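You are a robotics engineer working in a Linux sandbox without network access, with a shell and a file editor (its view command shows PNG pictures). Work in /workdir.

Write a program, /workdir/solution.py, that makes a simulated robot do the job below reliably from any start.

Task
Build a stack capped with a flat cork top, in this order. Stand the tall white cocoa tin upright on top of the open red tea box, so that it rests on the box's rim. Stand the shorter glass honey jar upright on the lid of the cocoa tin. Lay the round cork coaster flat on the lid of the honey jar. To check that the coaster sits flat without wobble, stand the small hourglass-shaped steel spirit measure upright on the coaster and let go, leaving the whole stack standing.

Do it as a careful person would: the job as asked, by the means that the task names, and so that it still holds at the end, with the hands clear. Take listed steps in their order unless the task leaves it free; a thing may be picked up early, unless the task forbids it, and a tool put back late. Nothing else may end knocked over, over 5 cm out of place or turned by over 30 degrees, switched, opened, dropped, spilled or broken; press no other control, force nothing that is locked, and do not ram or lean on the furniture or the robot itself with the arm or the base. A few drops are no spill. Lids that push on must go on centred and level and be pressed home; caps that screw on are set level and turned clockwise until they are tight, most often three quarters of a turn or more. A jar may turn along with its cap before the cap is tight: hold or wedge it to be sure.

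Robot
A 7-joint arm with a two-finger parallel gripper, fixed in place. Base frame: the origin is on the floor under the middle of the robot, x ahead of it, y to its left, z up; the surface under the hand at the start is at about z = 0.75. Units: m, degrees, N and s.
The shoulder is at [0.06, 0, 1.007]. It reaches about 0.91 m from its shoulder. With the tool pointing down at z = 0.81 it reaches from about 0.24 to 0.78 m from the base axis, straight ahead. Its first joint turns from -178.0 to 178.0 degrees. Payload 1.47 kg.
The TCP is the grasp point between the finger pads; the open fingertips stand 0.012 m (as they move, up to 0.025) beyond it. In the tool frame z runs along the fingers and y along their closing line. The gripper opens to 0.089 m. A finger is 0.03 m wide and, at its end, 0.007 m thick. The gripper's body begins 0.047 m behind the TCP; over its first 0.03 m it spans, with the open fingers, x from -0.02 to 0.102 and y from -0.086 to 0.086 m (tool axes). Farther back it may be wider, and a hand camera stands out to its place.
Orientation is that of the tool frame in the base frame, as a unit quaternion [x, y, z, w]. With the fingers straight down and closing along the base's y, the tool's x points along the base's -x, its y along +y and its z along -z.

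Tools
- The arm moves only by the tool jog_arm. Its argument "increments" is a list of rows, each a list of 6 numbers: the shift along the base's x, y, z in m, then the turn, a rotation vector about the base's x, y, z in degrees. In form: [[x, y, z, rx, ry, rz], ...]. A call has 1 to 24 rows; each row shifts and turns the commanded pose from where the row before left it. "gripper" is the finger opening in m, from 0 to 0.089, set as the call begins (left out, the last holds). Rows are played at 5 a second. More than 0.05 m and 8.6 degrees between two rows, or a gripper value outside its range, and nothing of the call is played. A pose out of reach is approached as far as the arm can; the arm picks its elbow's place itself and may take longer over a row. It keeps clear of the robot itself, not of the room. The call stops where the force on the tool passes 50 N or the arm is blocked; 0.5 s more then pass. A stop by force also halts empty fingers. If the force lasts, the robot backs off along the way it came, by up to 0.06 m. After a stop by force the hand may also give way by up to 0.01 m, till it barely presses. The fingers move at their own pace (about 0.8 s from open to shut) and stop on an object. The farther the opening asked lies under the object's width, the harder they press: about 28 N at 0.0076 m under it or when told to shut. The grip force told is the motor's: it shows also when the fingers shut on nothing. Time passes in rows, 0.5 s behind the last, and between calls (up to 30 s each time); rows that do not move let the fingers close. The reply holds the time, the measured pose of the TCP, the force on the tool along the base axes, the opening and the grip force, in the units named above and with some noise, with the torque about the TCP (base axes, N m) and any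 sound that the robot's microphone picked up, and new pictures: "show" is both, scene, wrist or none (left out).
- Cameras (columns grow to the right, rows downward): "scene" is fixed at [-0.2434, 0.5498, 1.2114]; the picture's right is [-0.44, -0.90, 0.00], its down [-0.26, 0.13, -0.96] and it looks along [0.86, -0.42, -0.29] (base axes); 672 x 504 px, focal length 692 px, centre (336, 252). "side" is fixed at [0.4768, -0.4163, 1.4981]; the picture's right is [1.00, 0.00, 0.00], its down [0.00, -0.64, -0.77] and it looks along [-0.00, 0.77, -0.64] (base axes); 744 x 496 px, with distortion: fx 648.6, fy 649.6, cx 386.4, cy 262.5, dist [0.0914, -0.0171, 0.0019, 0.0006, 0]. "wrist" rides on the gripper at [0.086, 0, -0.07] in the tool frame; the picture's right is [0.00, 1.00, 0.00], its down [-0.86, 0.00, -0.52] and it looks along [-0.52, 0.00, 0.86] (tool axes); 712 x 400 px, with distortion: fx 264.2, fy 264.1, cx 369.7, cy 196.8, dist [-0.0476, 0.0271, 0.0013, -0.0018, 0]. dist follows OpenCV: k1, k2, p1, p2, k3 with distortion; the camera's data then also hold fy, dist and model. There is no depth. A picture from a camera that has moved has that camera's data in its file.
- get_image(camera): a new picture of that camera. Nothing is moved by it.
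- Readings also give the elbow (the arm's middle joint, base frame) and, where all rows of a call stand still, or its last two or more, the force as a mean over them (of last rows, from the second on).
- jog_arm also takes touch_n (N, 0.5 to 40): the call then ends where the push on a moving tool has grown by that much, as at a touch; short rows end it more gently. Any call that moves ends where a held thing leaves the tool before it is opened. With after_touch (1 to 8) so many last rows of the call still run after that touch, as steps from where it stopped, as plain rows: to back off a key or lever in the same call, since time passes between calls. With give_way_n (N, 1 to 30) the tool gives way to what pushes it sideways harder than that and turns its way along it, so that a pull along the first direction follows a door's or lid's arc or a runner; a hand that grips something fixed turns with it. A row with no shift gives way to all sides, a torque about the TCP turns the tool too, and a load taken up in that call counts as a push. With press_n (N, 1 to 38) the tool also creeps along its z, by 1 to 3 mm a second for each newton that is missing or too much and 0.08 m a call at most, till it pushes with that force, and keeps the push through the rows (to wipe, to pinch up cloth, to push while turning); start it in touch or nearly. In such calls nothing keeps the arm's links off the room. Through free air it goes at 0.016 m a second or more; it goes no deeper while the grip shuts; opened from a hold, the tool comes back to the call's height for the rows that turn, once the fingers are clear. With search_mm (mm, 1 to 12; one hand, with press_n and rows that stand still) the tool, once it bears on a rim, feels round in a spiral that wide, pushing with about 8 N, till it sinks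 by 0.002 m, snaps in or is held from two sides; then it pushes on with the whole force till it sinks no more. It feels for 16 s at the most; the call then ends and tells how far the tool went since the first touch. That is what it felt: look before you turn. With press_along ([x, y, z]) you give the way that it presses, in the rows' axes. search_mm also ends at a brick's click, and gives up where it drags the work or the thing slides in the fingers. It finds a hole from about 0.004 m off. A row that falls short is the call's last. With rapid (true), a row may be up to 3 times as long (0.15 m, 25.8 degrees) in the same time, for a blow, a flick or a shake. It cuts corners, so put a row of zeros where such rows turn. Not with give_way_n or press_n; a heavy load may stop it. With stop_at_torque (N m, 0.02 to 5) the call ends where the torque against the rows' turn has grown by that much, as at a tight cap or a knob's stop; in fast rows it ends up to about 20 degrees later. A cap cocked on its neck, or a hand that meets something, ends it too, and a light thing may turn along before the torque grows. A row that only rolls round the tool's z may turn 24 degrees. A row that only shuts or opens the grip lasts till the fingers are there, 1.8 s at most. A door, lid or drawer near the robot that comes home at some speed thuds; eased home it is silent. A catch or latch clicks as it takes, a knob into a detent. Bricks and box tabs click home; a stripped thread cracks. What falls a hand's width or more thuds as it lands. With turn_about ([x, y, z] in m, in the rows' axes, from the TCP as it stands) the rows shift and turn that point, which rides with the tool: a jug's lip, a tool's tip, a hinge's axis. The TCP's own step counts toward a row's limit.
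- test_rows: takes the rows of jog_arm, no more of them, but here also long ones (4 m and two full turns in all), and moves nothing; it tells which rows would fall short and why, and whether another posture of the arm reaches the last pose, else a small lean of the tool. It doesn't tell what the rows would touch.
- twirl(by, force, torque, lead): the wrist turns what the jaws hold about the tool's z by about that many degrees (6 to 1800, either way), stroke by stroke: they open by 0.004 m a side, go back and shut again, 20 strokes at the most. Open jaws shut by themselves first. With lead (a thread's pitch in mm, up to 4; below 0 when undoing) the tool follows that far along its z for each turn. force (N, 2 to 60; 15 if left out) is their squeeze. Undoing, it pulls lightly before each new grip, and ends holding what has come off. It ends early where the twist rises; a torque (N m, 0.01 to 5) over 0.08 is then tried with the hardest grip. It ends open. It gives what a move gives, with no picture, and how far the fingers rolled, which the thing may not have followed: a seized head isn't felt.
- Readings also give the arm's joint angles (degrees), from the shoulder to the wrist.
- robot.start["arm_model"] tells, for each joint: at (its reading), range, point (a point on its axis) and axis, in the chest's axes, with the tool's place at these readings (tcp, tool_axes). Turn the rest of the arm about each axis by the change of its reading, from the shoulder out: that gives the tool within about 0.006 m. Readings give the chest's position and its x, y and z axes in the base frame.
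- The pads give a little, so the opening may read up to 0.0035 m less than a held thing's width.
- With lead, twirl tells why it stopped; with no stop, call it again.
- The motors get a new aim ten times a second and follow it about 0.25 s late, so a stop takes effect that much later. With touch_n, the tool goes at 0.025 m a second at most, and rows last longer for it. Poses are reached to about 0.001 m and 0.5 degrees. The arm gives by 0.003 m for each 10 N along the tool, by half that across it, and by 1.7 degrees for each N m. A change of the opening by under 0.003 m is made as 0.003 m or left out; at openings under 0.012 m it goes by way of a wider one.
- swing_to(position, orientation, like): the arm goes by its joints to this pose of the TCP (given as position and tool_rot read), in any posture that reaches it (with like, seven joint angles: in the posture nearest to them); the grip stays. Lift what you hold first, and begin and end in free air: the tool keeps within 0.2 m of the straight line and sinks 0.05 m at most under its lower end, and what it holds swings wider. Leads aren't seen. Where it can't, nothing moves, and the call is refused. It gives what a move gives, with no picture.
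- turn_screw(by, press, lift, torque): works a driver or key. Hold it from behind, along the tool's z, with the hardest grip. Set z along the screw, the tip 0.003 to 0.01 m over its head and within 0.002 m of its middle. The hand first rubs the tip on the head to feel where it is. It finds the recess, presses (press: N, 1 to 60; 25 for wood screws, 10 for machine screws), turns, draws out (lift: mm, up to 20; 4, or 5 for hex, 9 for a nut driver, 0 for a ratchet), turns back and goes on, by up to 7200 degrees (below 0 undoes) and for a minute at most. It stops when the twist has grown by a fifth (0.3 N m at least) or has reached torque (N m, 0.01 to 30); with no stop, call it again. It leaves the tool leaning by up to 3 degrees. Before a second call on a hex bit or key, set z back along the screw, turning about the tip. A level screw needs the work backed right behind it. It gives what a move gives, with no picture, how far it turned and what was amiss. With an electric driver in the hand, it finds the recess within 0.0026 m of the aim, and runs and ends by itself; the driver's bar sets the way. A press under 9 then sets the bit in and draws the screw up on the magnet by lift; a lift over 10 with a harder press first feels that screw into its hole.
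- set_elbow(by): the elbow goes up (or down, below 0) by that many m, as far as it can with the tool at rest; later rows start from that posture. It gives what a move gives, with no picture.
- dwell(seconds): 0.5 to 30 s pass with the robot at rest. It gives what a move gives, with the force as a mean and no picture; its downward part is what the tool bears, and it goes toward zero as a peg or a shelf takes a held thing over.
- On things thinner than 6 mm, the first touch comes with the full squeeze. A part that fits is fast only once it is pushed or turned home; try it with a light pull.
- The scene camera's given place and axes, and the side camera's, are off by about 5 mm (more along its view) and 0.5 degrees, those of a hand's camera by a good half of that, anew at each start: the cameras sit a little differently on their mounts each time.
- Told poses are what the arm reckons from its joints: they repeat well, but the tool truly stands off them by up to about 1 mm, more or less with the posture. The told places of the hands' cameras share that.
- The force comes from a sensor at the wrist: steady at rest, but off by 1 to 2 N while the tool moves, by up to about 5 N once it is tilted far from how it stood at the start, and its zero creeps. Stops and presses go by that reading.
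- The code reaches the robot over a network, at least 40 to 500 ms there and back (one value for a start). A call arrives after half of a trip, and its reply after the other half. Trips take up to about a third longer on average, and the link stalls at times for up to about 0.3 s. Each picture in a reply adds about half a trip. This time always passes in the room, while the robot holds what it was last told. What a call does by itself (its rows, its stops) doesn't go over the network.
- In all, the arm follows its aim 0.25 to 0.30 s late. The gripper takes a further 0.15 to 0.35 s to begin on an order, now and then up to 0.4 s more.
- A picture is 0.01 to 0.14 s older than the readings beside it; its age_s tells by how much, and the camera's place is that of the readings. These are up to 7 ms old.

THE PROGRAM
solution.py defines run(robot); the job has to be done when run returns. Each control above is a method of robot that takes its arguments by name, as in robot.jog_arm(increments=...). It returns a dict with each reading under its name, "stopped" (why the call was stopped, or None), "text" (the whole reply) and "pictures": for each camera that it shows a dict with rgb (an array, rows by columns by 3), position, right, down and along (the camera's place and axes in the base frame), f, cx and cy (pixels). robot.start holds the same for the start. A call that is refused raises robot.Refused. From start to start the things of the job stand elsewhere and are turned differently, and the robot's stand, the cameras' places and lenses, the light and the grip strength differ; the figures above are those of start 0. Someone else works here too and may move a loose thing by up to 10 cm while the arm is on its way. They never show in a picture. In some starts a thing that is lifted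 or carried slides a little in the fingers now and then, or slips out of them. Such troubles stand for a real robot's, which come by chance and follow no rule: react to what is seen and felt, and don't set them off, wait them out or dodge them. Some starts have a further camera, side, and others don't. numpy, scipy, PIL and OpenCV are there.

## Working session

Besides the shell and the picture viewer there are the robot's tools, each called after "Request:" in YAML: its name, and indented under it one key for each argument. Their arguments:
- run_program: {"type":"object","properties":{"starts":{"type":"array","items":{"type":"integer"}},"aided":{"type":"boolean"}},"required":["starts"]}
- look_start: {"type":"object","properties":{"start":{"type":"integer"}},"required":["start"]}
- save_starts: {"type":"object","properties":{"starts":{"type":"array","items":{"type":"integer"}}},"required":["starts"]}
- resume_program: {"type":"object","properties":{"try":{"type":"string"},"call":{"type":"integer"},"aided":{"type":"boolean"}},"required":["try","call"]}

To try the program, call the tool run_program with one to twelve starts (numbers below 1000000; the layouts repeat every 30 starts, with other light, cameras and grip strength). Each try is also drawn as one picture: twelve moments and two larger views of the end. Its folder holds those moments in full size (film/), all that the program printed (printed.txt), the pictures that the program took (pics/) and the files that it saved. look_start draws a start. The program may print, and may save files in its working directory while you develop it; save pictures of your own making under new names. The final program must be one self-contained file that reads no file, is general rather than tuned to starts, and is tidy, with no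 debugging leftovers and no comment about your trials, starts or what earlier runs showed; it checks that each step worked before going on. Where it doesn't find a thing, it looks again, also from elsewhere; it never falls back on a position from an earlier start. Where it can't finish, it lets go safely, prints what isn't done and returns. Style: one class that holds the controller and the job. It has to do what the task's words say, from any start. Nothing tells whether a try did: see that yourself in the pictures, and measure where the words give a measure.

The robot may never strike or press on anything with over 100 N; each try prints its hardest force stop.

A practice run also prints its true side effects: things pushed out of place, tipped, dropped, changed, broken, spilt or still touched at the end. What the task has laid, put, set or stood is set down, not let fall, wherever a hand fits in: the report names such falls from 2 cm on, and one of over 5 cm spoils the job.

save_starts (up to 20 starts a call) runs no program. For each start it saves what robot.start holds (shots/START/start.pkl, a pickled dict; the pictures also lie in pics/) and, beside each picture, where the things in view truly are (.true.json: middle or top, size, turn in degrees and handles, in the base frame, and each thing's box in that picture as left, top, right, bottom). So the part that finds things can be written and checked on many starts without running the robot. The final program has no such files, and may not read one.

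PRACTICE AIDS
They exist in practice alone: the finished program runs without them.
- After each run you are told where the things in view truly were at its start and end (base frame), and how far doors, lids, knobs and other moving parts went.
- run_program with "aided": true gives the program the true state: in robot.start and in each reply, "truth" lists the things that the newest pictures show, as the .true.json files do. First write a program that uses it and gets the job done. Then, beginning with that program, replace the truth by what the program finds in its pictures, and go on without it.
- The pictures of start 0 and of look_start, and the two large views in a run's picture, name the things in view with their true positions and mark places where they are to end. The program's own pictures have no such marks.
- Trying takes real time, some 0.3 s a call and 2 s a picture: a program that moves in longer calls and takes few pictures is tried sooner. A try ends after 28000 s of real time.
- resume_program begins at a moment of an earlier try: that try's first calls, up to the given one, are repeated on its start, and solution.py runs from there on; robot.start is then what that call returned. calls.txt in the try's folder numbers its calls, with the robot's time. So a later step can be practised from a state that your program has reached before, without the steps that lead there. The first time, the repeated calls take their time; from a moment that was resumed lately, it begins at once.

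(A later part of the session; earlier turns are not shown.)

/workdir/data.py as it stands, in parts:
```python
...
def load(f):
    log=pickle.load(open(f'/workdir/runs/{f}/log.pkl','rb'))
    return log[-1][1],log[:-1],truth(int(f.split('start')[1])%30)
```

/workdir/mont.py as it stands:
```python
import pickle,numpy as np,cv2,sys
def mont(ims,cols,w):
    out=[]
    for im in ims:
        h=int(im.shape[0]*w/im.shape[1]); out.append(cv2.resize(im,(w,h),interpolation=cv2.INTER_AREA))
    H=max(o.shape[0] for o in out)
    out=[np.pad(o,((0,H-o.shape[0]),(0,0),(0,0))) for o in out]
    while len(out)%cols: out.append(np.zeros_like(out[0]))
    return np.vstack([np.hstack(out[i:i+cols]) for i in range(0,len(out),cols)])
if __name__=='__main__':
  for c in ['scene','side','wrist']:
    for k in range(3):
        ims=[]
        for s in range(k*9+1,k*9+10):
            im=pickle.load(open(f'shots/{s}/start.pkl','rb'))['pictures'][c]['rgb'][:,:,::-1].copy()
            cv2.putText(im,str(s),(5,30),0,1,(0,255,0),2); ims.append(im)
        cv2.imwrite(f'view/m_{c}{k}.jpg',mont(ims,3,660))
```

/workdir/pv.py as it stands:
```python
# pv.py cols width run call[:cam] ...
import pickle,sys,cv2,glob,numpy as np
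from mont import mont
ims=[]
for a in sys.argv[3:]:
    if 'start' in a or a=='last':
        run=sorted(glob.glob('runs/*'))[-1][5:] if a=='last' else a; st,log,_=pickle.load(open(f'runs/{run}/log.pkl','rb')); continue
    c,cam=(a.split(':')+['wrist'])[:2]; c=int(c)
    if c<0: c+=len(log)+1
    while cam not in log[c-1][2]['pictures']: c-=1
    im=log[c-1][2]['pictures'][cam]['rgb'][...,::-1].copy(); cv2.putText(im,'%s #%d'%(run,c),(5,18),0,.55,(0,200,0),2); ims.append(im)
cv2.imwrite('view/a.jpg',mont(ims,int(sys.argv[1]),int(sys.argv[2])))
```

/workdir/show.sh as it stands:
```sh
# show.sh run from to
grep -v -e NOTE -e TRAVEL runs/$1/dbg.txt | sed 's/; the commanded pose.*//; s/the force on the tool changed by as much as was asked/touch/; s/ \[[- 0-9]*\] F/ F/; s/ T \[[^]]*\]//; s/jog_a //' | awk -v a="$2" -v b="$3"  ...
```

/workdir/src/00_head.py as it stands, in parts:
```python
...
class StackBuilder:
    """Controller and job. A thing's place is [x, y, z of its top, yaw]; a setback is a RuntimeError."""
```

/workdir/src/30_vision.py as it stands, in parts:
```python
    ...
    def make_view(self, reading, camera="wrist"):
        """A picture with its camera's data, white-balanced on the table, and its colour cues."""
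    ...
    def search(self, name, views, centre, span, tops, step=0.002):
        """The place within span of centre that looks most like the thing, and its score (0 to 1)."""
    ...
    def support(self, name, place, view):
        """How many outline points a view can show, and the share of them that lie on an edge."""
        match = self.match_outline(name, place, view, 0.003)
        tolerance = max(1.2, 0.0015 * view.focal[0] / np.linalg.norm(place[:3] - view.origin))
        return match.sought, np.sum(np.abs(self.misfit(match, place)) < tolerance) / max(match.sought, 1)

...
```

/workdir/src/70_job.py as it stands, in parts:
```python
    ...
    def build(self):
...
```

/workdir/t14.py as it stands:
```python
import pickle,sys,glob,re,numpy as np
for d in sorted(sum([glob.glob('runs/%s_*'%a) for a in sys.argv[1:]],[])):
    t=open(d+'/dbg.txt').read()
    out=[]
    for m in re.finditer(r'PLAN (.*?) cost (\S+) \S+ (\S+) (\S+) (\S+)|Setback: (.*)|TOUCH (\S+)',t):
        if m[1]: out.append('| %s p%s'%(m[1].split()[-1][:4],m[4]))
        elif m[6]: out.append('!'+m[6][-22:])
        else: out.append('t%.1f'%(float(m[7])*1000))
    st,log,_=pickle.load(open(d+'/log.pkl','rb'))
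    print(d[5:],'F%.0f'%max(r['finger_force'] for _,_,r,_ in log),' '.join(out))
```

Request:
run_program:
  starts: [18,19,20,21,22,23,24,25,26,27,28,29]

```text
start 18: the program ran to its end; ended at 284 s after 138 calls; force stops 0; side effects: jigger tipped; jigger was dropped, not set down; picture: runs/019_start18/film.png
truly, at the start (base frame, m): cocoa tin middle [0.443, 0.061, 0.813], turned 107.0 degrees; tea box middle [0.283, 0.253, 0.789], turned -38.0 degrees; honey jar middle [0.556, 0.123, 0.798], turned 90.0 degrees; lid middle [0.443, 0.061, 0.87], turned 107.0 degrees; coaster middle [0.516, 0.403, 0.815], turned -45.0 degrees; lid middle [0.556, 0.123, 0.842], turned 90.0 degrees; spirit measure middle [0.232, 0.456, 0.794], turned 179.0 degrees
truly, at the end (base frame, m): cocoa tin middle [0.283, 0.256, 0.891], turned 107.0 degrees; tea box middle [0.283, 0.253, 0.789], turned -38.0 degrees; honey jar middle [0.285, 0.257, 1.005], turned 90.0 degrees; lid middle [0.283, 0.256, 0.948], turned 107.0 degrees; coaster middle [0.284, 0.251, 1.059], turned -25.0 degrees; lid middle [0.285, 0.257, 1.049], turned 90.0 degrees; spirit measure middle [-0.08, 0.769, 0.77], turned -154.0 degrees; paper straw middle [0.116, 0.724, 0.858], turned -170.0 degrees; paper straw middle [0.117, 0.734, 0.858], turned 179.0 degrees; mug middle [0.3, 0.576, 0.797], turned 155.0 degrees; lid middle [0.272, 0.838, 0.981], turned -33.0 degrees; pint glass middle [0.147, 0.729, 0.825], turned -45.0 degrees
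truly, parts that move: dial turns from 0 (shut) to 355 (open) degrees: 0 at the start, 0 to 0 on the way, 0 at the end; syrup pump slides from 0 (shut) to 13 (open) mm: -0 at the start, -0 to -0 on the way, -0 at the end
Setback: the coaster is not where it was. Setback: the spirit measure has been moved. Setback: the spirit measure slipped out of the fingers. Not done: spirit measure

start 19: the program ran to its end; ended at 309 s after 141 calls; force stops 0; side effects: jigger tipped; jigger was dropped, not set down; spirit measure was let fall 30 cm into its place; picture: runs/019_start19/film.png
truly, at the start (base frame, m): cocoa tin middle [0.59, 0.085, 0.813], turned -152.0 degrees; tea box middle [0.408, 0.108, 0.789], turned -156.0 degrees; honey jar middle [0.581, 0.253, 0.798], turned -176.0 degrees; lid middle [0.59, 0.085, 0.87], turned -152.0 degrees; coaster middle [0.445, 0.474, 0.815], turned -45.0 degrees; lid middle [0.581, 0.253, 0.842], turned -176.0 degrees; spirit measure middle [0.103, 0.397, 0.794], turned -34.0 degrees
truly, at the end (base frame, m): cocoa tin middle [0.41, 0.106, 0.891], turned -152.0 degrees; tea box middle [0.408, 0.108, 0.789], turned -156.0 degrees; honey jar middle [0.41, 0.107, 1.005], turned -176.0 degrees; lid middle [0.41, 0.106, 0.948], turned -152.0 degrees; coaster middle [0.412, 0.107, 1.059], turned -125.0 degrees; lid middle [0.41, 0.107, 1.049], turned -176.0 degrees; spirit measure middle [0.159, 0.42, 0.77], turned -55.0 degrees; mug middle [0.23, 0.647, 0.797], turned 155.0 degrees
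truly, parts that move: dial turns from 0 (shut) to 355 (open) degrees: 0 at the start, 0 to 0 on the way, 0 at the end; syrup pump slides from 0 (shut) to 13 (open) mm: -0 at the start, -0 to -0 on the way, -0 at the end
Setback: the coaster is not where it was. Setback: the spirit measure has been moved. Setback: the spirit measure slipped out of the fingers. Not done: spirit measure

start 20: the program ran to its end; ended at 228 s after 105 calls; force stops 0; side effects: none; picture: runs/019_start20/film.png
truly, at the start (base frame, m): cocoa tin middle [0.614, -0.025, 0.813], turned 23.0 degrees; tea box middle [0.501, 0.186, 0.789], turned -149.0 degrees; honey jar middle [0.611, 0.354, 0.798], turned -15.0 degrees; lid middle [0.614, -0.025, 0.87], turned 23.0 degrees; coaster middle [0.481, 0.439, 0.815], turned -45.0 degrees; lid middle [0.611, 0.354, 0.842], turned -15.0 degrees; spirit measure middle [0.162, 0.458, 0.794], turned -146.0 degrees; mug middle [0.265, 0.612, 0.797], turned 155.0 degrees; paper straw middle [0.135, 0.745, 0.858], turned -39.0 degrees; paper straw middle [0.141, 0.756, 0.858], turned -5.0 degrees; paper straw middle [0.081, 0.76, 0.858], turned -170.0 degrees; tall glass middle [0.205, 0.7, 0.825], turned -45.0 degrees; paper straw middle [0.142, 0.766, 0.858], turned 8.0 degrees
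truly, at the end (base frame, m): cocoa tin middle [0.504, 0.187, 0.891], turned 23.0 degrees; tea box middle [0.501, 0.186, 0.789], turned -149.0 degrees; honey jar middle [0.505, 0.187, 1.005], turned -15.0 degrees; lid middle [0.504, 0.187, 0.948], turned 23.0 degrees; coaster middle [0.505, 0.187, 1.059], turned -105.0 degrees; lid middle [0.505, 0.187, 1.049], turned -15.0 degrees; spirit measure middle [0.511, 0.184, 1.106], turned -137.0 degrees; dial middle [0.481, 0.439, 0.798], turned to 0.0 degrees (shut 0.0, open 355.0)
truly, parts that move: dial turns from 0 (shut) to 355 (open) degrees: 0 at the start, 0 to 0 on the way, 0 at the end; syrup pump slides from 0 (shut) to 13 (open) mm: -0 at the start, -0 to -0 on the way, -0 at the end

start 21: the program ran to its end; ended at 232 s after 110 calls; force stops 0; side effects: none; picture: runs/019_start21/film.png
truly, at the start (base frame, m): cocoa tin middle [0.603, 0.033, 0.813], turned 24.0 degrees; tea box middle [0.34, 0.203, 0.789], turned 9.0 degrees; honey jar middle [0.527, 0.303, 0.798], turned -66.0 degrees; lid middle [0.603, 0.033, 0.87], turned 24.0 degrees; coaster middle [0.481, 0.438, 0.815], turned -45.0 degrees; lid middle [0.527, 0.303, 0.842], turned -66.0 degrees; spirit measure middle [0.181, 0.376, 0.794], turned -46.0 degrees; mug middle [0.265, 0.612, 0.797], turned 155.0 degrees; paper straw middle [0.136, 0.745, 0.858], turned -39.0 degrees; tall glass middle [0.205, 0.7, 0.825], turned -45.0 degrees; paper straw middle [0.142, 0.756, 0.858], turned -5.0 degrees
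truly, at the end (base frame, m): cocoa tin middle [0.339, 0.201, 0.891], turned 24.0 degrees; tea box middle [0.34, 0.203, 0.789], turned 9.0 degrees; honey jar middle [0.34, 0.2, 1.005], turned -71.0 degrees; lid middle [0.339, 0.201, 0.948], turned 24.0 degrees; coaster middle [0.339, 0.201, 1.059], turned -45.0 degrees; lid middle [0.34, 0.2, 1.049], turned -71.0 degrees; spirit measure middle [0.342, 0.191, 1.106], turned -66.0 degrees
truly, parts that move: dial turns from 0 (shut) to 355 (open) degrees: 0 at the start, 0 to 0 on the way, 0 at the end; syrup pump slides from 0 (shut) to 13 (open) mm: -0 at the start, -0 to -0 on the way, -0 at the end; window handle turns from 0 (shut) to 90 (open) degrees: 0 at the start, 0 to 0 on the way, 0 at the end

start 22: the program ran to its end; ended at 309 s after 151 calls; force stops 0; side effects: jigger tipped; jigger on the floor; jigger was dropped, not set down; picture: runs/019_start22/film.png
truly, at the start (base frame, m): cocoa tin middle [0.629, -0.028, 0.813], turned -55.0 degrees; tea box middle [0.484, 0.249, 0.789], turned -175.0 degrees; honey jar middle [0.663, 0.245, 0.798], turned -53.0 degrees; lid middle [0.629, -0.028, 0.87], turned -55.0 degrees; coaster middle [0.551, 0.439, 0.815], turned -45.0 degrees; lid middle [0.663, 0.245, 0.842], turned -53.0 degrees; spirit measure middle [0.465, 0.501, 0.794], turned -145.0 degrees
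truly, at the end (base frame, m): cocoa tin middle [0.484, 0.25, 0.891], turned -56.0 degrees; tea box middle [0.484, 0.249, 0.789], turned -175.0 degrees; honey jar middle [0.486, 0.25, 1.005], turned -53.0 degrees; lid middle [0.484, 0.25, 0.948], turned -56.0 degrees; coaster middle [0.487, 0.25, 1.059], turned -85.0 degrees; lid middle [0.486, 0.25, 1.049], turned -53.0 degrees; spirit measure middle [0.314, -0.145, 0.02], turned 14.0 degrees; mug middle [0.336, 0.612, 0.797], turned 155.0 degrees; dial middle [0.551, 0.439, 0.798], turned to 0.0 degrees (shut 0.0, open 355.0); tall glass middle [0.275, 0.7, 0.825], turned -45.0 degrees; kitchen timer middle [0.551, 0.439, 0.767], turned -45.0 degrees; paper straw middle [0.206, 0.745, 0.858], turned -39.0 degrees; opened yoghurt bottle middle [0.505, 0.647, 0.799], turned 125.0 degrees; paper straw middle [0.212, 0.756, 0.858], turned -5.0 degrees; paper straw middle [0.213, 0.766, 0.858], turned 8.0 degrees; paper straw middle [0.211, 0.775, 0.858], turned 19.0 degrees
truly, parts that move: dial turns from 0 (shut) to 355 (open) degrees: 0 at the start, 0 to 0 on the way, 0 at the end; syrup pump slides from 0 (shut) to 13 (open) mm: -0 at the start, -0 to -0 on the way, -0 at the end
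Setback: the coaster is not where it was. Setback: the spirit measure slipped out of the fingers. Setback: the spirit measure is not where it was. Not done: spirit measure

start 23: the program ran to its end; ended at 229 s after 107 calls; force stops 0; side effects: none; picture: runs/019_start23/film.png
truly, at the start (base frame, m): cocoa tin middle [0.683, 0.123, 0.813], turned 69.0 degrees; tea box middle [0.457, 0.27, 0.789], turned 122.0 degrees; honey jar middle [0.563, 0.174, 0.798], turned -152.0 degrees; lid middle [0.683, 0.123, 0.87], turned 69.0 degrees; coaster middle [0.551, 0.509, 0.815], turned -45.0 degrees; lid middle [0.563, 0.174, 0.842], turned -152.0 degrees; spirit measure middle [0.352, 0.509, 0.794], turned -44.0 degrees
truly, at the end (base frame, m): cocoa tin middle [0.456, 0.27, 0.891], turned 70.0 degrees; tea box middle [0.457, 0.27, 0.789], turned 122.0 degrees; honey jar middle [0.457, 0.271, 1.005], turned -152.0 degrees; lid middle [0.456, 0.27, 0.948], turned 70.0 degrees; coaster middle [0.46, 0.268, 1.059], turned -25.0 degrees; lid middle [0.457, 0.271, 1.049], turned -152.0 degrees; spirit measure middle [0.467, 0.266, 1.106], turned -55.0 degrees
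truly, parts that move: dial turns from 0 (shut) to 355 (open) degrees: 0 at the start, 0 to 0 on the way, 0 at the end

start 24: the program ran to its end; ended at 340 s after 144 calls; force stops 0; side effects: none; picture: runs/019_start24/film.png
truly, at the start (base frame, m): cocoa tin middle [0.764, -0.047, 0.813], turned 55.0 degrees; tea box middle [0.551, 0.265, 0.789], turned -55.0 degrees; honey jar middle [0.69, 0.318, 0.798], turned -38.0 degrees; lid middle [0.764, -0.047, 0.87], turned 55.0 degrees; coaster middle [0.516, 0.474, 0.815], turned -45.0 degrees; lid middle [0.69, 0.318, 0.842], turned -38.0 degrees; spirit measure middle [0.352, 0.192, 0.794], turned -55.0 degrees; dial middle [0.516, 0.474, 0.798], turned to 0.0 degrees (shut 0.0, open 355.0); kitchen timer middle [0.516, 0.474, 0.767], turned -45.0 degrees
truly, at the end (base frame, m): cocoa tin middle [0.555, 0.264, 0.891], turned 55.0 degrees; tea box middle [0.551, 0.265, 0.789], turned -55.0 degrees; honey jar middle [0.555, 0.265, 1.005], turned -37.0 degrees; lid middle [0.555, 0.264, 0.948], turned 55.0 degrees; coaster middle [0.555, 0.267, 1.059], turned -65.0 degrees; lid middle [0.555, 0.265, 1.049], turned -37.0 degrees; spirit measure middle [0.339, 0.217, 0.794], turned -58.0 degrees; dial middle [0.516, 0.474, 0.798], turned to 0.0 degrees (shut 0.0, open 355.0); kitchen timer middle [0.516, 0.474, 0.767], turned -45.0 degrees; mug middle [0.3, 0.647, 0.797], turned 155.0 degrees
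truly, parts that move: dial turns from 0 (shut) to 355 (open) degrees: 0 at the start, 0 to 0 on the way, 0 at the end; syrup pump slides from 0 (shut) to 13 (open) mm: -0 at the start, -0 to -0 on the way, -0 at the end
Setback: the coaster is not where it was. Setback: the spirit measure has been moved. Setback: the coaster is not where it was. Not done: spirit measure

start 25: the program ran to its end; ended at 220 s after 101 calls; force stops 0; side effects: jigger tipped; jigger was dropped, not set down; spirit measure was let fall 34 cm into its place; picture: runs/019_start25/film.png
truly, at the start (base frame, m): cocoa tin middle [0.325, 0.076, 0.813], turned 48.0 degrees; tea box middle [0.321, 0.386, 0.789], turned -119.0 degrees; honey jar middle [0.764, 0.213, 0.798], turned -54.0 degrees; lid middle [0.325, 0.076, 0.87], turned 48.0 degrees; coaster middle [0.55, 0.52, 0.815], turned -90.0 degrees; lid middle [0.764, 0.213, 0.842], turned -54.0 degrees; spirit measure middle [0.411, 0.521, 0.794], turned -51.0 degrees; bar spoon middle [0.475, 0.04, 0.754], turned 88.0 degrees; blue ice cream ball middle [0.563, 0.13, 0.779], turned -10.0 degrees; green ice cream ball middle [0.581, 0.162, 0.779], turned -50.0 degrees; green ice cream ball middle [0.578, 0.117, 0.767], turned 150.0 degrees; blue ice cream ball middle [0.58, 0.142, 0.767], turned 110.0 degrees; small bowl middle [0.6, 0.13, 0.773], turned -90.0 degrees; green ice cream ball middle [0.618, 0.098, 0.779], turned -170.0 degrees; green ice cream ball middle [0.599, 0.105, 0.767], turned -50.0 degrees; green ice cream ball middle [0.6, 0.13, 0.767], turned -90.0 degrees
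truly, at the end (base frame, m): cocoa tin middle [0.324, 0.386, 0.891], turned 88.0 degrees; tea box middle [0.321, 0.386, 0.789], turned -119.0 degrees; honey jar middle [0.324, 0.387, 1.005], turned -53.0 degrees; lid middle [0.324, 0.386, 0.948], turned 88.0 degrees; coaster middle [0.324, 0.389, 1.059], turned -50.0 degrees; lid middle [0.324, 0.387, 1.049], turned -53.0 degrees; spirit measure middle [0.496, 0.416, 0.77], turned -24.0 degrees; dial middle [0.55, 0.52, 0.798], turned to 0.0 degrees (shut 0.0, open 355.0); kitchen timer middle [0.55, 0.52, 0.767], turned -90.0 degrees
truly, parts that move: dial turns from 0 (shut) to 355 (open) degrees: 0 at the start, 0 to 0 on the way, 0 at the end; window handle turns from 0 (shut) to 90 (open) degrees: 0 at the start, 0 to 0 on the way, 0 at the end
Setback: the spirit measure slipped out of the fingers. CRASH Traceback (most recent call last):

start 26: the program ran to its end; ended at 222 s after 112 calls; force stops 0; side effects: none; picture: runs/019_start26/film.png
truly, at the start (base frame, m): cocoa tin middle [0.643, 0.029, 0.813], turned 48.0 degrees; tea box middle [0.353, 0.342, 0.789], turned -52.0 degrees; honey jar middle [0.677, 0.41, 0.798], turned -112.0 degrees; lid middle [0.643, 0.029, 0.87], turned 48.0 degrees; coaster middle [0.587, 0.474, 0.815], turned -45.0 degrees; lid middle [0.677, 0.41, 0.842], turned -112.0 degrees; spirit measure middle [0.473, 0.514, 0.794], turned 111.0 degrees
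truly, at the end (base frame, m): cocoa tin middle [0.353, 0.344, 0.891], turned 47.0 degrees; tea box middle [0.353, 0.342, 0.789], turned -52.0 degrees; honey jar middle [0.353, 0.345, 1.005], turned -120.0 degrees; lid middle [0.353, 0.344, 0.948], turned 47.0 degrees; coaster middle [0.352, 0.342, 1.059], turned -25.0 degrees; lid middle [0.353, 0.345, 1.049], turned -120.0 degrees; spirit measure middle [0.352, 0.349, 1.106], turned 119.0 degrees
truly, parts that move: dial turns from 0 (shut) to 355 (open) degrees: 0 at the start, 0 to 0 on the way, 0 at the end; syrup pump slides from 0 (shut) to 13 (open) mm: -0 at the start, -0 to -0 on the way, -0 at the end

start 27: the program ran to its end; ended at 221 s after 115 calls; force stops 0; side effects: jigger tipped; jigger on the floor; jigger was dropped, not set down; picture: runs/019_start27/film.png
truly, at the start (base frame, m): cocoa tin middle [0.651, -0.021, 0.813], turned -46.0 degrees; tea box middle [0.411, 0.274, 0.789], turned -25.0 degrees; honey jar middle [0.527, 0.121, 0.798], turned 145.0 degrees; lid middle [0.651, -0.021, 0.87], turned -46.0 degrees; coaster middle [0.516, 0.474, 0.815], turned -45.0 degrees; lid middle [0.527, 0.121, 0.842], turned 145.0 degrees; spirit measure middle [0.246, 0.364, 0.794], turned -40.0 degrees; dial middle [0.516, 0.474, 0.798], turned to 0.0 degrees (shut 0.0, open 355.0)
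truly, at the end (base frame, m): cocoa tin middle [0.41, 0.277, 0.891], turned -46.0 degrees; tea box middle [0.411, 0.274, 0.789], turned -25.0 degrees; honey jar middle [0.41, 0.278, 1.005], turned 149.0 degrees; lid middle [0.41, 0.277, 0.948], turned -46.0 degrees; coaster middle [0.412, 0.276, 1.059], turned -45.0 degrees; lid middle [0.41, 0.278, 1.049], turned 149.0 degrees; spirit measure middle [0.529, 0.537, 0.02], turned 164.0 degrees; mug middle [0.3, 0.647, 0.797], turned 155.0 degrees; tall glass middle [0.24, 0.735, 0.825], turned -45.0 degrees; pint glass middle [0.147, 0.8, 0.825], turned -45.0 degrees; dial middle [0.516, 0.474, 0.798], turned to 0.0 degrees (shut 0.0, open 355.0); kitchen timer middle [0.516, 0.474, 0.767], turned -45.0 degrees; opened yoghurt bottle middle [0.47, 0.683, 0.799], turned 125.0 degrees; round glass middle [0.374, 0.771, 0.796], turned -45.0 degrees; crumpled foil lid middle [0.543, 0.66, 0.753], turned 7.0 degrees
truly, parts that move: dial turns from 0 (shut) to 355 (open) degrees: 0 at the start, 0 to 0 on the way, 0 at the end; syrup pump slides from 0 (shut) to 13 (open) mm: -0 at the start, -0 to -0 on the way, -0 at the end
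Setback: the spirit measure slipped out of the fingers. Setback: the spirit measure is not where it was. CRASH Traceback (most recent call last):

start 28: the program ran to its end; ended at 231 s after 115 calls; force stops 0; side effects: none; picture: runs/019_start28/film.png
truly, at the start (base frame, m): cocoa tin middle [0.452, 0.195, 0.813], turned 157.0 degrees; tea box middle [0.699, 0.451, 0.789], turned -46.0 degrees; honey jar middle [0.663, 0.17, 0.798], turned 121.0 degrees; lid middle [0.452, 0.195, 0.87], turned 157.0 degrees; coaster middle [0.551, 0.509, 0.815], turned -45.0 degrees; lid middle [0.663, 0.17, 0.842], turned 121.0 degrees; spirit measure middle [0.352, 0.248, 0.794], turned 150.0 degrees
truly, at the end (base frame, m): cocoa tin middle [0.701, 0.453, 0.891], turned 136.0 degrees; tea box middle [0.699, 0.451, 0.789], turned -46.0 degrees; honey jar middle [0.703, 0.458, 1.005], turned 118.0 degrees; lid middle [0.701, 0.453, 0.948], turned 136.0 degrees; coaster middle [0.702, 0.455, 1.059], turned -45.0 degrees; lid middle [0.703, 0.458, 1.049], turned 118.0 degrees; spirit measure middle [0.352, 0.248, 0.794], turned 150.0 degrees; mug middle [0.336, 0.682, 0.797], turned 155.0 degrees; dial middle [0.551, 0.509, 0.798], turned to 0.0 degrees (shut 0.0, open 355.0); kitchen timer middle [0.551, 0.509, 0.767], turned -45.0 degrees; opened yoghurt bottle middle [0.505, 0.718, 0.799], turned 125.0 degrees; tall glass middle [0.275, 0.771, 0.825], turned -45.0 degrees; paper straw middle [0.206, 0.815, 0.858], turned -39.0 degrees; round glass middle [0.41, 0.806, 0.796], turned -45.0 degrees; paper straw middle [0.212, 0.827, 0.858], turned -5.0 degrees; crumpled foil lid middle [0.579, 0.696, 0.753], turned 7.0 degrees
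truly, parts that move: dial turns from 0 (shut) to 355 (open) degrees: 0 at the start, 0 to 0 on the way, 0 at the end; syrup pump slides from 0 (shut) to 13 (open) mm: -0 at the start, -0 to -0 on the way, -0 at the end
Setback: the spirit measure has been moved. Setback: the spirit measure has been moved. Setback: the spirit measure is not where it was. Not done: spirit measure

start 29: the program ran to its end; ended at 303 s after 134 calls; force stops 0; side effects: jigger tipped; jigger was dropped, not set down; picture: runs/019_start29/film.png
truly, at the start (base frame, m): cocoa tin middle [0.599, 0.097, 0.813], turned -81.0 degrees; tea box middle [0.443, 0.153, 0.789], turned 18.0 degrees; honey jar middle [0.613, 0.253, 0.798], turned 137.0 degrees; lid middle [0.599, 0.097, 0.87], turned -81.0 degrees; coaster middle [0.481, 0.509, 0.815], turned -45.0 degrees; lid middle [0.613, 0.253, 0.842], turned 137.0 degrees; spirit measure middle [0.155, 0.6, 0.794], turned 165.0 degrees; dial middle [0.481, 0.509, 0.798], turned to 0.0 degrees (shut 0.0, open 355.0); kitchen timer middle [0.481, 0.509, 0.767], turned -45.0 degrees
truly, at the end (base frame, m): cocoa tin middle [0.441, 0.152, 0.891], turned -81.0 degrees; tea box middle [0.443, 0.153, 0.789], turned 18.0 degrees; honey jar middle [0.442, 0.152, 1.005], turned 137.0 degrees; lid middle [0.441, 0.152, 0.948], turned -81.0 degrees; coaster middle [0.448, 0.146, 1.06], turned -85.0 degrees; lid middle [0.442, 0.152, 1.05], turned 137.0 degrees; spirit measure middle [0.015, 0.815, 0.77], turned 79.0 degrees; paper straw middle [0.135, 0.815, 0.858], turned -39.0 degrees; paper straw middle [0.141, 0.827, 0.858], turned -5.0 degrees; paper straw middle [0.081, 0.831, 0.858], turned -170.0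 degrees; mug middle [0.265, 0.682, 0.797], turned 155.0 degrees; paper straw middle [0.142, 0.837, 0.858], turned 8.0 degrees; paper straw middle [0.081, 0.84, 0.858], turned 179.0 degrees; paper straw middle [0.14, 0.846, 0.858], turned 19.0 degrees; tall glass middle [0.205, 0.771, 0.825], turned -45.0 degrees; paper straw middle [0.136, 0.854, 0.858], turned 31.0 degrees
truly, parts that move: dial turns from 0 (shut) to 355 (open) degrees: 0 at the start, 0 to 0 on the way, 0 at the end
Setback: the coaster is not where it was. Setback: the spirit measure has been moved. Setback: the spirit measure slipped out of the fingers. Not done: spirit measure
```

```bash
cd /workdir; python3 t14.py 019
```

```text
019_start18 F28 | tin p0 t-0.0 | jar p0 t-0.1 | coas p78 t3.3 t3.3 | meas p62 !r is not where it was. | meas p68 !easure has been moved. | meas p62 !ed out of the fingers.
019_start19 F24 | tin p0 t0.0 | jar p0 t0.3 | coas p71 t0.4 | meas p62 !r is not where it was. | meas p68 !easure has been moved. | meas p62 !ed out of the fingers.
019_start20 F28 | tin p0 t-0.6 | jar p18 t-0.1 | coas p71 t3.8 t3.8 | meas p62
019_start21 F21 | tin p0 t-0.2 | jar p0 t2.5 | coas p78 t1.9 | meas p62
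019_start22 F28 | tin p0 t-0.1 | jar p18 t0.2 | coas p78 t3.6 t3.5 | meas p68 !r is not where it was. | meas p68 !ed out of the fingers. | meas p62 !e is not where it was.
019_start23 F28 | tin p0 t-0.0 | jar p0 t0.1 | coas p78 t4.4 t4.4 | meas p62
019_start24 F28 | tin p35 t-0.1 | jar p18 t0.0 | coas p78 t3.3 t3.3 | meas p62 !r is not where it was. | meas p62 !easure has been moved. | meas p62 !r is not where it was.
019_start25 F28 | tin p35 t0.2 | jar p35 t-0.3 | coas p78 t0.4 | meas p62 !ed out of the fingers.
019_start26 F28 | tin p0 t-0.1 | jar p35 t3.8 t3.3 | coas p78 t4.2 t4.2 | meas p62
019_start27 F27 | tin p0 t0.1 | jar p0 t0.7 | coas p78 t2.6 | meas p62 !ed out of the fingers. | meas p62 !e is not where it was.
019_start28 F20 | tin p35 t-0.1 | jar p35 t8.2 t7.8 | coas p71 t3.0 | meas p68 !easure has been moved. | meas p62 !easure has been moved. | meas p62 !e is not where it was.
019_start29 F28 | tin p0 t-0.3 | jar p0 t0.4 | coas p71 t0.5 | meas p62 !r is not where it was. | meas p62 !easure has been moved. | meas p62 !ed out of the fingers.
```

```bash
cd /workdir && for s in 18 25 27 28; do echo == $s; ./show.sh 019_start$s "PLAN spirit" "Setback" | cut -c1-125; done
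```

```text
== 18
PLAN spirit measure cost 3.72 3.30 30 62 0 [  75.   19.   11.  140. -113.   55.  156.]
  #85 4 {'gripper': 0.089} t 167.2 [0.3413, 0.1577, 1.1788] F [0.3, 0.6, -0.9] o 0.0888  
  #86 swing 0 {} t 169.1 [0.3876, 0.2463, 1.1779] F [0.0, 0.0, -0.6] o 0.0888  
  #87 swing 0 {} t 171.6 [0.2739, 0.3728, 1.5377] F [-0.1, 0.0, -0.5] o 0.0888  
  #88 swing 0 {} t 173.1 [0.3017, 0.4774, 1.1876] F [-0.4, 0.1, -0.3] o 0.0888  
  #89 swing 0 {} t 174.7 [0.1764, 0.4241, 0.8815] F [-0.3, 0.3, -0.6] o 0.0888  
  #90 1 {'show': 'wrist'} t 176.4 [0.1763, 0.4252, 0.8825] F [-0.1, 0.1, -0.5] o 0.0888  
SPOT spirit measure [ 1.  -0.4  0.   0. ] 64 1.0 
  #91 4 {} t 178.0 [0.1771, 0.4238, 0.8326] F [-0.3, 0.1, -0.5] o 0.0888  
  #92 1 {'show': 'wrist'} t 178.8 [0.1771, 0.4237, 0.8329] F [-0.2, 0.1, -0.4] o 0.0888  
SPOT spirit measure [ 0.1 -0.1  0.   0. ] 64 1.0 
  #93 2 {} t 180.0 [0.1781, 0.4247, 0.8319] F [-0.1, 0.1, -0.5] o 0.0888  
  #94 19 {'touch_n': 3} t 184.4 [0.2349, 0.4568, 0.7982] F [-0.2, 0.2, -0.5] o 0.0888  
  #95 4 {'gripper': 0.033} t 186.8 [0.2347, 0.4568, 0.7983] F [-0.2, 0.1, -0.4] o 0.0324  
  #96 1 {'show': 'wrist'} t 187.7 [0.2347, 0.4568, 0.7983] F [-0.2, 0.1, -0.5] o 0.0324  
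  #97 24 {} t 193.1 [0.2354, 0.4567, 1.1701] F [-0.3, 0.0, -1.2] o 0.0328  
  #98 1 {'show': 'wrist'} t 194.0 [0.2353, 0.4567, 1.1698] F [-0.3, 0.1, -1.4] o 0.0328  
SPOT spirit measure [-4.2 -4.1  0.  -0. ] 64 0.48 
SPOT spirit measure [-9.9 -6.2  0.1  0. ] 64 0.66 searched
  #99 16 {} t 198.0 [0.2902, 0.243, 1.1704] F [-0.7, 0.1, -0.8] o 0.0328  
  #100 1 {'show': 'wrist'} t 198.8 [0.2902, 0.2429, 1.1703] F [-0.7, 0.2, -0.8] o 0.0328  
SPOT coaster [0. 0. 0. 0.] 0 0.0 
SPOT coaster [  -70.   -130.      0.  -2479.7] 10 0.0 searched
  #101 9 {} t 201.3 [0.3701, 0.4032, 1.1698] F [-0.7, -0.1, -0.8] o 0.0328  
  #102 1 {'show': 'wrist'} t 202.1 [0.37, 0.4029, 1.17] F [-0.7, -0.1, -0.8] o 0.0328  
SPOT coaster [ 1.4 -3.8  0.  -0. ] 30 1.0 
SPOT coaster [    1.4    -3.9     0.  -2479.7] 29 1.0 searched
  #103 15 {} t 205.9 [0.1307, 0.2028, 1.17] F [-0.7, 0.1, -0.7] o 0.0328  
  #104 1 {'show': 'wrist'} t 206.8 [0.131, 0.2031, 1.17] F [-0.7, -0.1, -0.7] o 0.0328  
SPOT coaster [ 4.3 -0.6  0.  -0. ] 28 1.0 
SPOT coaster [    4.4    -0.6     0.  -2479.7] 28 1.0 searched
  #105 12 {} t 209.9 [0.2892, 0.4027, 1.1701] F [-0.6, -0.1, -0.7] o 0.0328  
  #106 1 {'show': 'wrist'} t 210.8 [0.2893, 0.4026, 1.1701] F [-0.7, -0.1, -0.6] o 0.0328  
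SPOT coaster [ 1.7 -3.5  0.  -0. ] 21 1.0 
SPOT coaster [    1.6    -3.4     0.  -2479.7] 21 1.0 searched
Setback: the coaster is not where it was.
== 25
PLAN spirit measure cost 6.37 6.20 150 62 0 [  39.   66.   -4.   57.   58.   93. -130.]
  #85 4 {'gripper': 0.089} t 187.5 [0.3845, 0.2866, 1.1781] F [0.5, 0.4, -0.1] o 0.089  
  #86 swing 0 {} t 189.4 [0.4737, 0.3839, 1.0655] F [0.5, 0.4, -0.1] o 0.089  
  #87 swing 0 {} t 191.3 [0.4691, 0.4896, 0.8835] F [0.3, 0.1, 0.2] o 0.089  
  #88 1 {'show': 'wrist'} t 192.3 [0.4691, 0.4892, 0.8834] F [0.3, 0.2, 0.2] o 0.089  
SPOT spirit measure [-0.9 -1.   0.  -0. ] 64 1.0 
  #89 4 {} t 194.1 [0.4687, 0.4884, 0.8335] F [0.4, 0.3, 0.2] o 0.089  
  #90 1 {'show': 'wrist'} t 195.1 [0.4686, 0.4884, 0.8335] F [0.3, 0.3, 0.3] o 0.089  
SPOT spirit measure [-0.1 -0.3  0.  -0. ] 64 1.0 
  #91 2 {} t 196.6 [0.4686, 0.4884, 0.8334] F [0.3, 0.3, 0.1] o 0.089  
  #92 19 {'touch_n': 3} t 201.2 [0.4113, 0.5208, 0.7972] F [0.6, 0.4, 0.3] o 0.089  
  #93 4 {'gripper': 0.033} t 203.7 [0.4111, 0.5209, 0.7972] F [0.4, 0.5, 0.0] o 0.0333  
  #94 1 {'show': 'wrist'} t 204.7 [0.4111, 0.5209, 0.7972] F [0.4, 0.4, 0.2] o 0.0333  
  #95 24 {} t 210.4 [0.4107, 0.5209, 1.1695] F [0.4, 0.4, -0.4] o 0.0333  
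  #96 1 {'show': 'wrist'} t 211.4 [0.4108, 0.5209, 1.1694] F [0.6, 0.4, -0.3] o 0.0333  
SPOT spirit measure [ 1.3 -1.9  0.   0. ] 64 0.55 
SPOT spirit measure [11.  -6.5  0.  -0. ] 64 0.52 searched
Setback: the spirit measure slipped out of the fingers.
== 27
PLAN spirit measure cost 3.03 3.02 315 62 0 [ 79.  37.   7. 109. -45.  89. 157.]
  #85 4 {'gripper': 0.089} t 169.8 [0.4707, 0.1771, 1.1782] F [-0.5, -0.1, -1.5] o 0.0888  
  #86 swing 0 {} t 172.2 [0.3268, 0.2707, 1.3024] F [0.0, 0.0, -0.7] o 0.0888  
  #87 swing 0 {} t 174.1 [0.3048, 0.3512, 1.0613] F [0.0, 0.5, 0.7] o 0.0888  
  #88 swing 0 {} t 175.9 [0.2018, 0.4115, 0.8827] F [0.2, 0.8, 1.0] o 0.0888  
  #89 1 {'show': 'wrist'} t 176.8 [0.2015, 0.4117, 0.8827] F [0.2, 0.6, 1.2] o 0.0888  
SPOT spirit measure [-0.7 -2.6  0.   0. ] 64 1.0 
  #90 4 {} t 178.4 [0.1999, 0.4087, 0.832] F [0.6, 0.7, 0.9] o 0.0888  
  #91 1 {'show': 'wrist'} t 179.2 [0.2002, 0.4087, 0.8323] F [0.6, 0.6, 1.0] o 0.0888  
SPOT spirit measure [-0.2 -0.1  0.   0. ] 64 0.97 
  #92 2 {} t 180.5 [0.2002, 0.4087, 0.8321] F [0.6, 0.6, 0.8] o 0.0888  
  #93 19 {'touch_n': 3} t 184.9 [0.2483, 0.3611, 0.7993] F [0.0, 0.9, 1.0] o 0.0888  
  #94 4 {'gripper': 0.033} t 187.2 [0.2483, 0.3609, 0.7992] F [0.1, 0.9, 1.0] o 0.0328  
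  #95 1 {'show': 'wrist'} t 188.0 [0.2483, 0.3609, 0.7992] F [0.1, 0.8, 0.9] o 0.0328  
  #96 24 {} t 193.5 [0.2484, 0.3607, 1.1713] F [0.6, 0.3, 0.5] o 0.0328  
  #97 1 {'show': 'wrist'} t 194.4 [0.2484, 0.3607, 1.171] F [0.5, 0.4, 0.4] o 0.0328  
SPOT spirit measure [-4.3  5.3  0.   0. ] 64 0.56 
SPOT spirit measure [-10.8   9.3   0.   -0. ] 64 0.58 searched
Setback: the spirit measure slipped out of the fingers.
== 28
PLAN spirit measure cost 3.88 3.77 105 68 0 [  56.   49.    2.   91.  108.   46. -140.]
  #81 4 {'gripper': 0.089} t 172.8 [0.6814, 0.3456, 1.1788] F [-0.9, 0.6, 0.0] o 0.0888  
  #82 swing 0 {} t 174.9 [0.4987, 0.504, 1.1438] F [-0.5, 0.5, -0.1] o 0.0888  
  #83 swing 0 {} t 177.8 [0.365, 0.594, 0.8763] F [-0.6, 0.7, 0.2] o 0.0888  
  #84 1 {'show': 'wrist'} t 179.6 [0.3649, 0.594, 0.8763] F [-0.6, 0.4, 0.4] o 0.0888  
SPOT spirit measure [ 0. -0.  0. -0.] 64 0.27 
SPOT spirit measure [10.4  3.7 -0.  -0. ] 64 0.27 searched
  #85 5 {} t 181.5 [0.3652, 0.5537, 0.9365] F [-0.8, 0.8, 0.1] o 0.0888  
  #86 1 {'show': 'wrist'} t 182.4 [0.365, 0.5541, 0.9362] F [-0.7, 0.6, -0.1] o 0.0888  
SPOT spirit measure [ 3.   1.6 -0.  -0. ] 64 0.58 
SPOT spirit measure [ 7.3  2.3  0.  -0. ] 64 0.55 searched
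  #87 5 {} t 184.4 [0.3647, 0.6339, 0.9359] F [-0.4, 0.5, 0.3] o 0.0888  
  #88 1 {'show': 'wrist'} t 185.3 [0.3649, 0.6335, 0.9361] F [-0.8, 0.5, 0.3] o 0.0888  
SPOT spirit measure [ 8.6 -1.3 -0.  -0. ] 64 0.53 
SPOT spirit measure [ 9.6 -1.3 -0.  -0. ] 64 0.61 searched
  #89 7 {} t 187.7 [0.3751, 0.5925, 0.8262] F [-0.8, 0.8, 0.3] o 0.0888  
  #90 1 {'show': 'wrist'} t 188.6 [0.3748, 0.5926, 0.8264] F [-0.8, 0.8, 0.1] o 0.0888  
SPOT spirit measure [0. 0. 0. 0.] 64 0.11 
SPOT spirit measure [10. 12.  0.  0.] 64 0.14 searched
  #91 5 {} t 190.6 [0.3744, 0.5529, 0.8864] F [-0.7, 0.8, -0.2] o 0.0888  
  #92 1 {'show': 'wrist'} t 191.6 [0.3744, 0.5529, 0.8863] F [-0.6, 0.9, 0.0] o 0.0888  
SPOT spirit measure [-1.6  5.7  0.   0. ] 64 0.36 
SPOT spirit measure [-1.7  5.6  0.  -0. ] 64 0.34 searched
  #93 6 {} t 193.7 [0.4553, 0.5926, 0.8263] F [-1.1, 0.5, 0.2] o 0.0888  
  #94 1 {'show': 'wrist'} t 194.7 [0.4548, 0.5927, 0.8266] F [-0.9, 0.4, 0.0] o 0.0888  
SPOT spirit measure [-0. -0.  0. -0.] 64 0.03 
SPOT spirit measure [-49.5  78.   -0.    0. ] 64 0.67 searched
Setback: the spirit measure has been moved.
```

```bash
cd /workdir && python3 pv.py 3 560 019_start18 98 102 019_start25 96 019_start27 97 019_start28 84 12 ; grep -e SURVEY -e "NOTE spirit" runs/019_start28/dbg.txt | cut -c1-400
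```

```text
SURVEY 6 {'tea box': ([0.701, 0.451, 0.828, 2.356], 0.77), 'cocoa tin': ([0.452, 0.196, 0.879, 0.0], 0.87), 'honey jar': ([0.662, 0.169, 0.849, 0.0], 0.85), 'coaster': ([0.551, 0.508, 0.816, 0.0], 0.83), 'spirit measure': ([0.347, 0.664, 0.838, 0.0], 0.63)}
NOTE spirit measure [0.3469 0.6611 0.8381 0.    ] t 23.2
NOTE spirit measure [ 0.3565  0.6598  0.8381 -0.    ] t 185.3
NOTE spirit measure [0.307  0.7378 0.8381 0.    ] t 194.7
NOTE spirit measure [ 0.3384  0.668   0.8381 -0.    ] t 205.9
```

View /workdir/view/a.jpg

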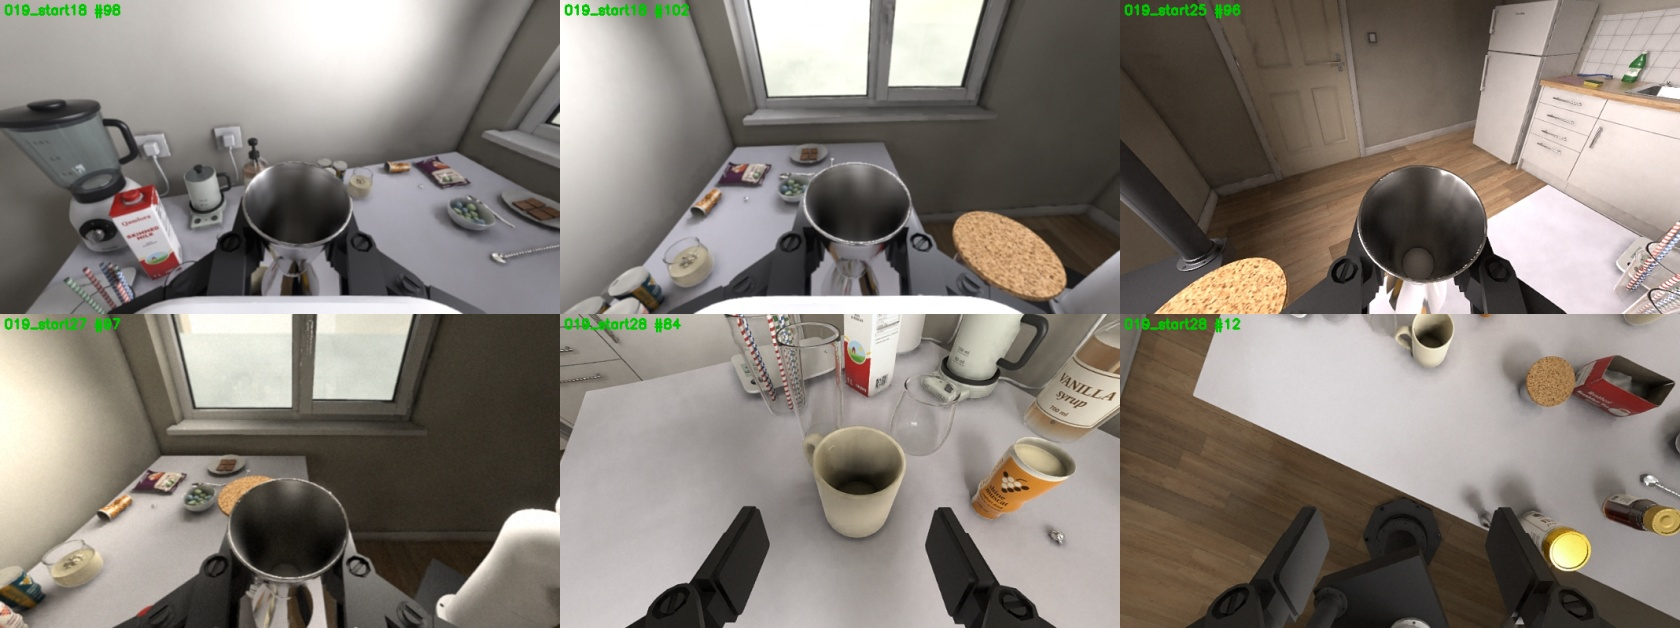

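```bash
cd /workdir && python3 pv.py 3 560 019_start28 3 6 8 10 12 14; grep -m16 "^  #" runs/019_start28/dbg.txt | grep show | cut -c1-110; cat > t17.py <<'E'
import pickle,glob,re,sys,types,numpy as np,dev
m=dev.build()
for d in sorted(glob.glob('runs/013_*')+glob.glob('runs/019_*')):
    st,log,_=pickle.load(open(d+'/log.pkl','rb')); b=m.StackBuilder(types.SimpleNamespace(start=st))
    n=next(i for i,l in enumerate(log) if l[3]['places']); s=log[n][3]; b.mount_error=s['mount_error']
    views=[b.make_view(r) for k,a,r,_ in log[:n] if 'wrist' in r['pictures']]
    sc=[float(x) for x in re.findall(r'\], ([\d.]+)\)',re.search('SURVEY.*',open(d+'/dbg.txt').read())[0])]
    out=[]
    for name,c in zip(m.STACK,sc):
        A=np.array([b.support(name,s['places'][name],v) for v in views]); A=A[A[:,0]>=30]
        out.append('%.2f/%d/%.2f'%(c,len(A),np.sort(A[:,1])[::-1][:3].mean() if len(A) else 0))
    print(d[5:].ljust(12),len(views),*out)
E
python3 t17.py
```

```text
  #3 jog_a 1 {'show': 'wrist'} t 6.2 [0.4134, 0.2944, 1.1498] [ 38 -23   1 119   1  58  -1] F [-0.1, 0.1, 0.0]
  #5 jog_a 1 {'show': 'wrist'} t 8.9 [0.537, 0.3963, 1.1503] [37  2  2 98  0 44  0] F [-0.3, 0.2, 0.2] T [-0.0
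  #7 jog_a 1 {'show': 'wrist'} t 11.7 [0.5138, 0.0783, 1.1503] [ 10 -23   0 119   0  58   0] F [-0.1, -0.1, -0
  #9 jog_a 1 {'show': 'wrist'} t 14.4 [0.6709, 0.105, 1.1495] [10  3  0 98  0 44  0] F [-0.4, -0.1, 0.4] T [-0
  #12 jog_a 1 {'show': 'wrist'} t 20.5 [0.2188, 0.4322, 1.15] [ 71 -23  -1 118   0  58   0] F [0.1, 0.2, 0.0] 
  #14 jog_a 1 {'show': 'wrist'} t 23.2 [0.2742, 0.5821, 1.1497] [69  2  1 98  0 44  0] F [-0.3, 0.0, 0.1] T [-
013_start11  7 0.64/4/0.70 0.82/4/0.85 0.78/6/0.97 0.83/6/1.00 0.91/2/0.91
013_start12  6 0.66/3/0.75 0.81/3/0.88 0.76/5/1.00 0.88/6/1.00 0.91/3/0.99
013_start13  7 0.55/2/0.61 0.88/1/1.00 0.70/5/0.96 0.85/4/1.00 0.91/3/1.00
013_start14  8 0.74/6/0.87 0.80/4/0.90 0.75/5/1.00 0.85/8/1.00 0.66/1/1.00
013_start15  7 0.76/5/0.73 0.84/2/0.98 0.80/6/0.99 0.81/6/1.00 0.93/2/1.00
013_start16  8 0.73/4/0.73 0.83/2/0.90 0.83/6/0.99 0.87/6/1.00 0.89/4/1.00
013_start17  8 0.66/4/0.69 0.84/2/0.71 0.75/6/0.84 0.88/4/0.88 0.88/4/0.75
013_start4   8 0.61/3/0.68 0.69/3/0.79 0.79/4/0.95 0.87/4/1.00 0.92/3/0.99
013_start5   7 0.65/2/0.83 0.84/2/0.91 0.74/7/0.97 0.87/3/1.00 0.68/1/0.95
013_start6   8 0.77/4/0.80 0.76/4/0.84 0.80/5/0.90 0.87/7/0.98 0.83/7/0.89
013_start7   8 0.75/4/0.83 0.86/2/0.97 0.77/7/0.99 0.86/5/1.00 0.88/4/0.99
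013_start9   7 0.76/2/0.89 0.84/4/1.00 0.72/5/1.00 0.81/7/1.00 0.90/3/0.99
019_start18  8 0.72/1/0.69 0.79/1/1.00 0.79/4/0.99 0.87/4/1.00 0.84/4/1.00
019_start19  8 0.57/1/0.53 0.82/3/0.95 0.63/4/0.97 0.85/4/1.00 0.78/1/1.00
019_start20  7 0.74/3/0.65 0.83/3/0.69 0.77/5/0.86 0.84/4/0.89 0.90/3/0.79
019_start21  8 0.64/2/0.53 0.81/2/0.70 0.77/4/0.86 0.85/5/1.00 0.84/1/0.84
019_start22  8 0.77/5/0.80 0.89/4/0.99 0.75/6/0.99 0.87/8/1.00 0.74/7/0.99
019_start23  7 0.62/4/0.69 0.77/4/0.80 0.79/4/0.89 0.88/6/1.00 0.88/4/0.99
019_start24  7 0.72/4/0.77 0.92/3/0.96 0.76/5/0.97 0.85/6/1.00 0.60/2/0.97
019_start25  7 0.68/4/0.74 0.77/3/0.94 0.81/6/1.00 0.86/5/1.00 0.85/4/0.99
019_start26  8 0.72/4/0.75 0.83/4/0.97 0.73/6/0.99 0.82/8/1.00 0.75/7/1.00
019_start27  8 0.74/4/0.68 0.87/4/0.78 0.80/5/0.93 0.84/8/0.98 0.86/2/0.81
019_start28  6 0.77/5/0.83 0.87/4/0.98 0.85/4/0.98 0.83/6/1.00 0.63/4/0.52
019_start29  7 0.58/3/0.65 0.78/4/0.95 0.69/3/0.72 0.86/6/1.00 0.85/3/0.96
```

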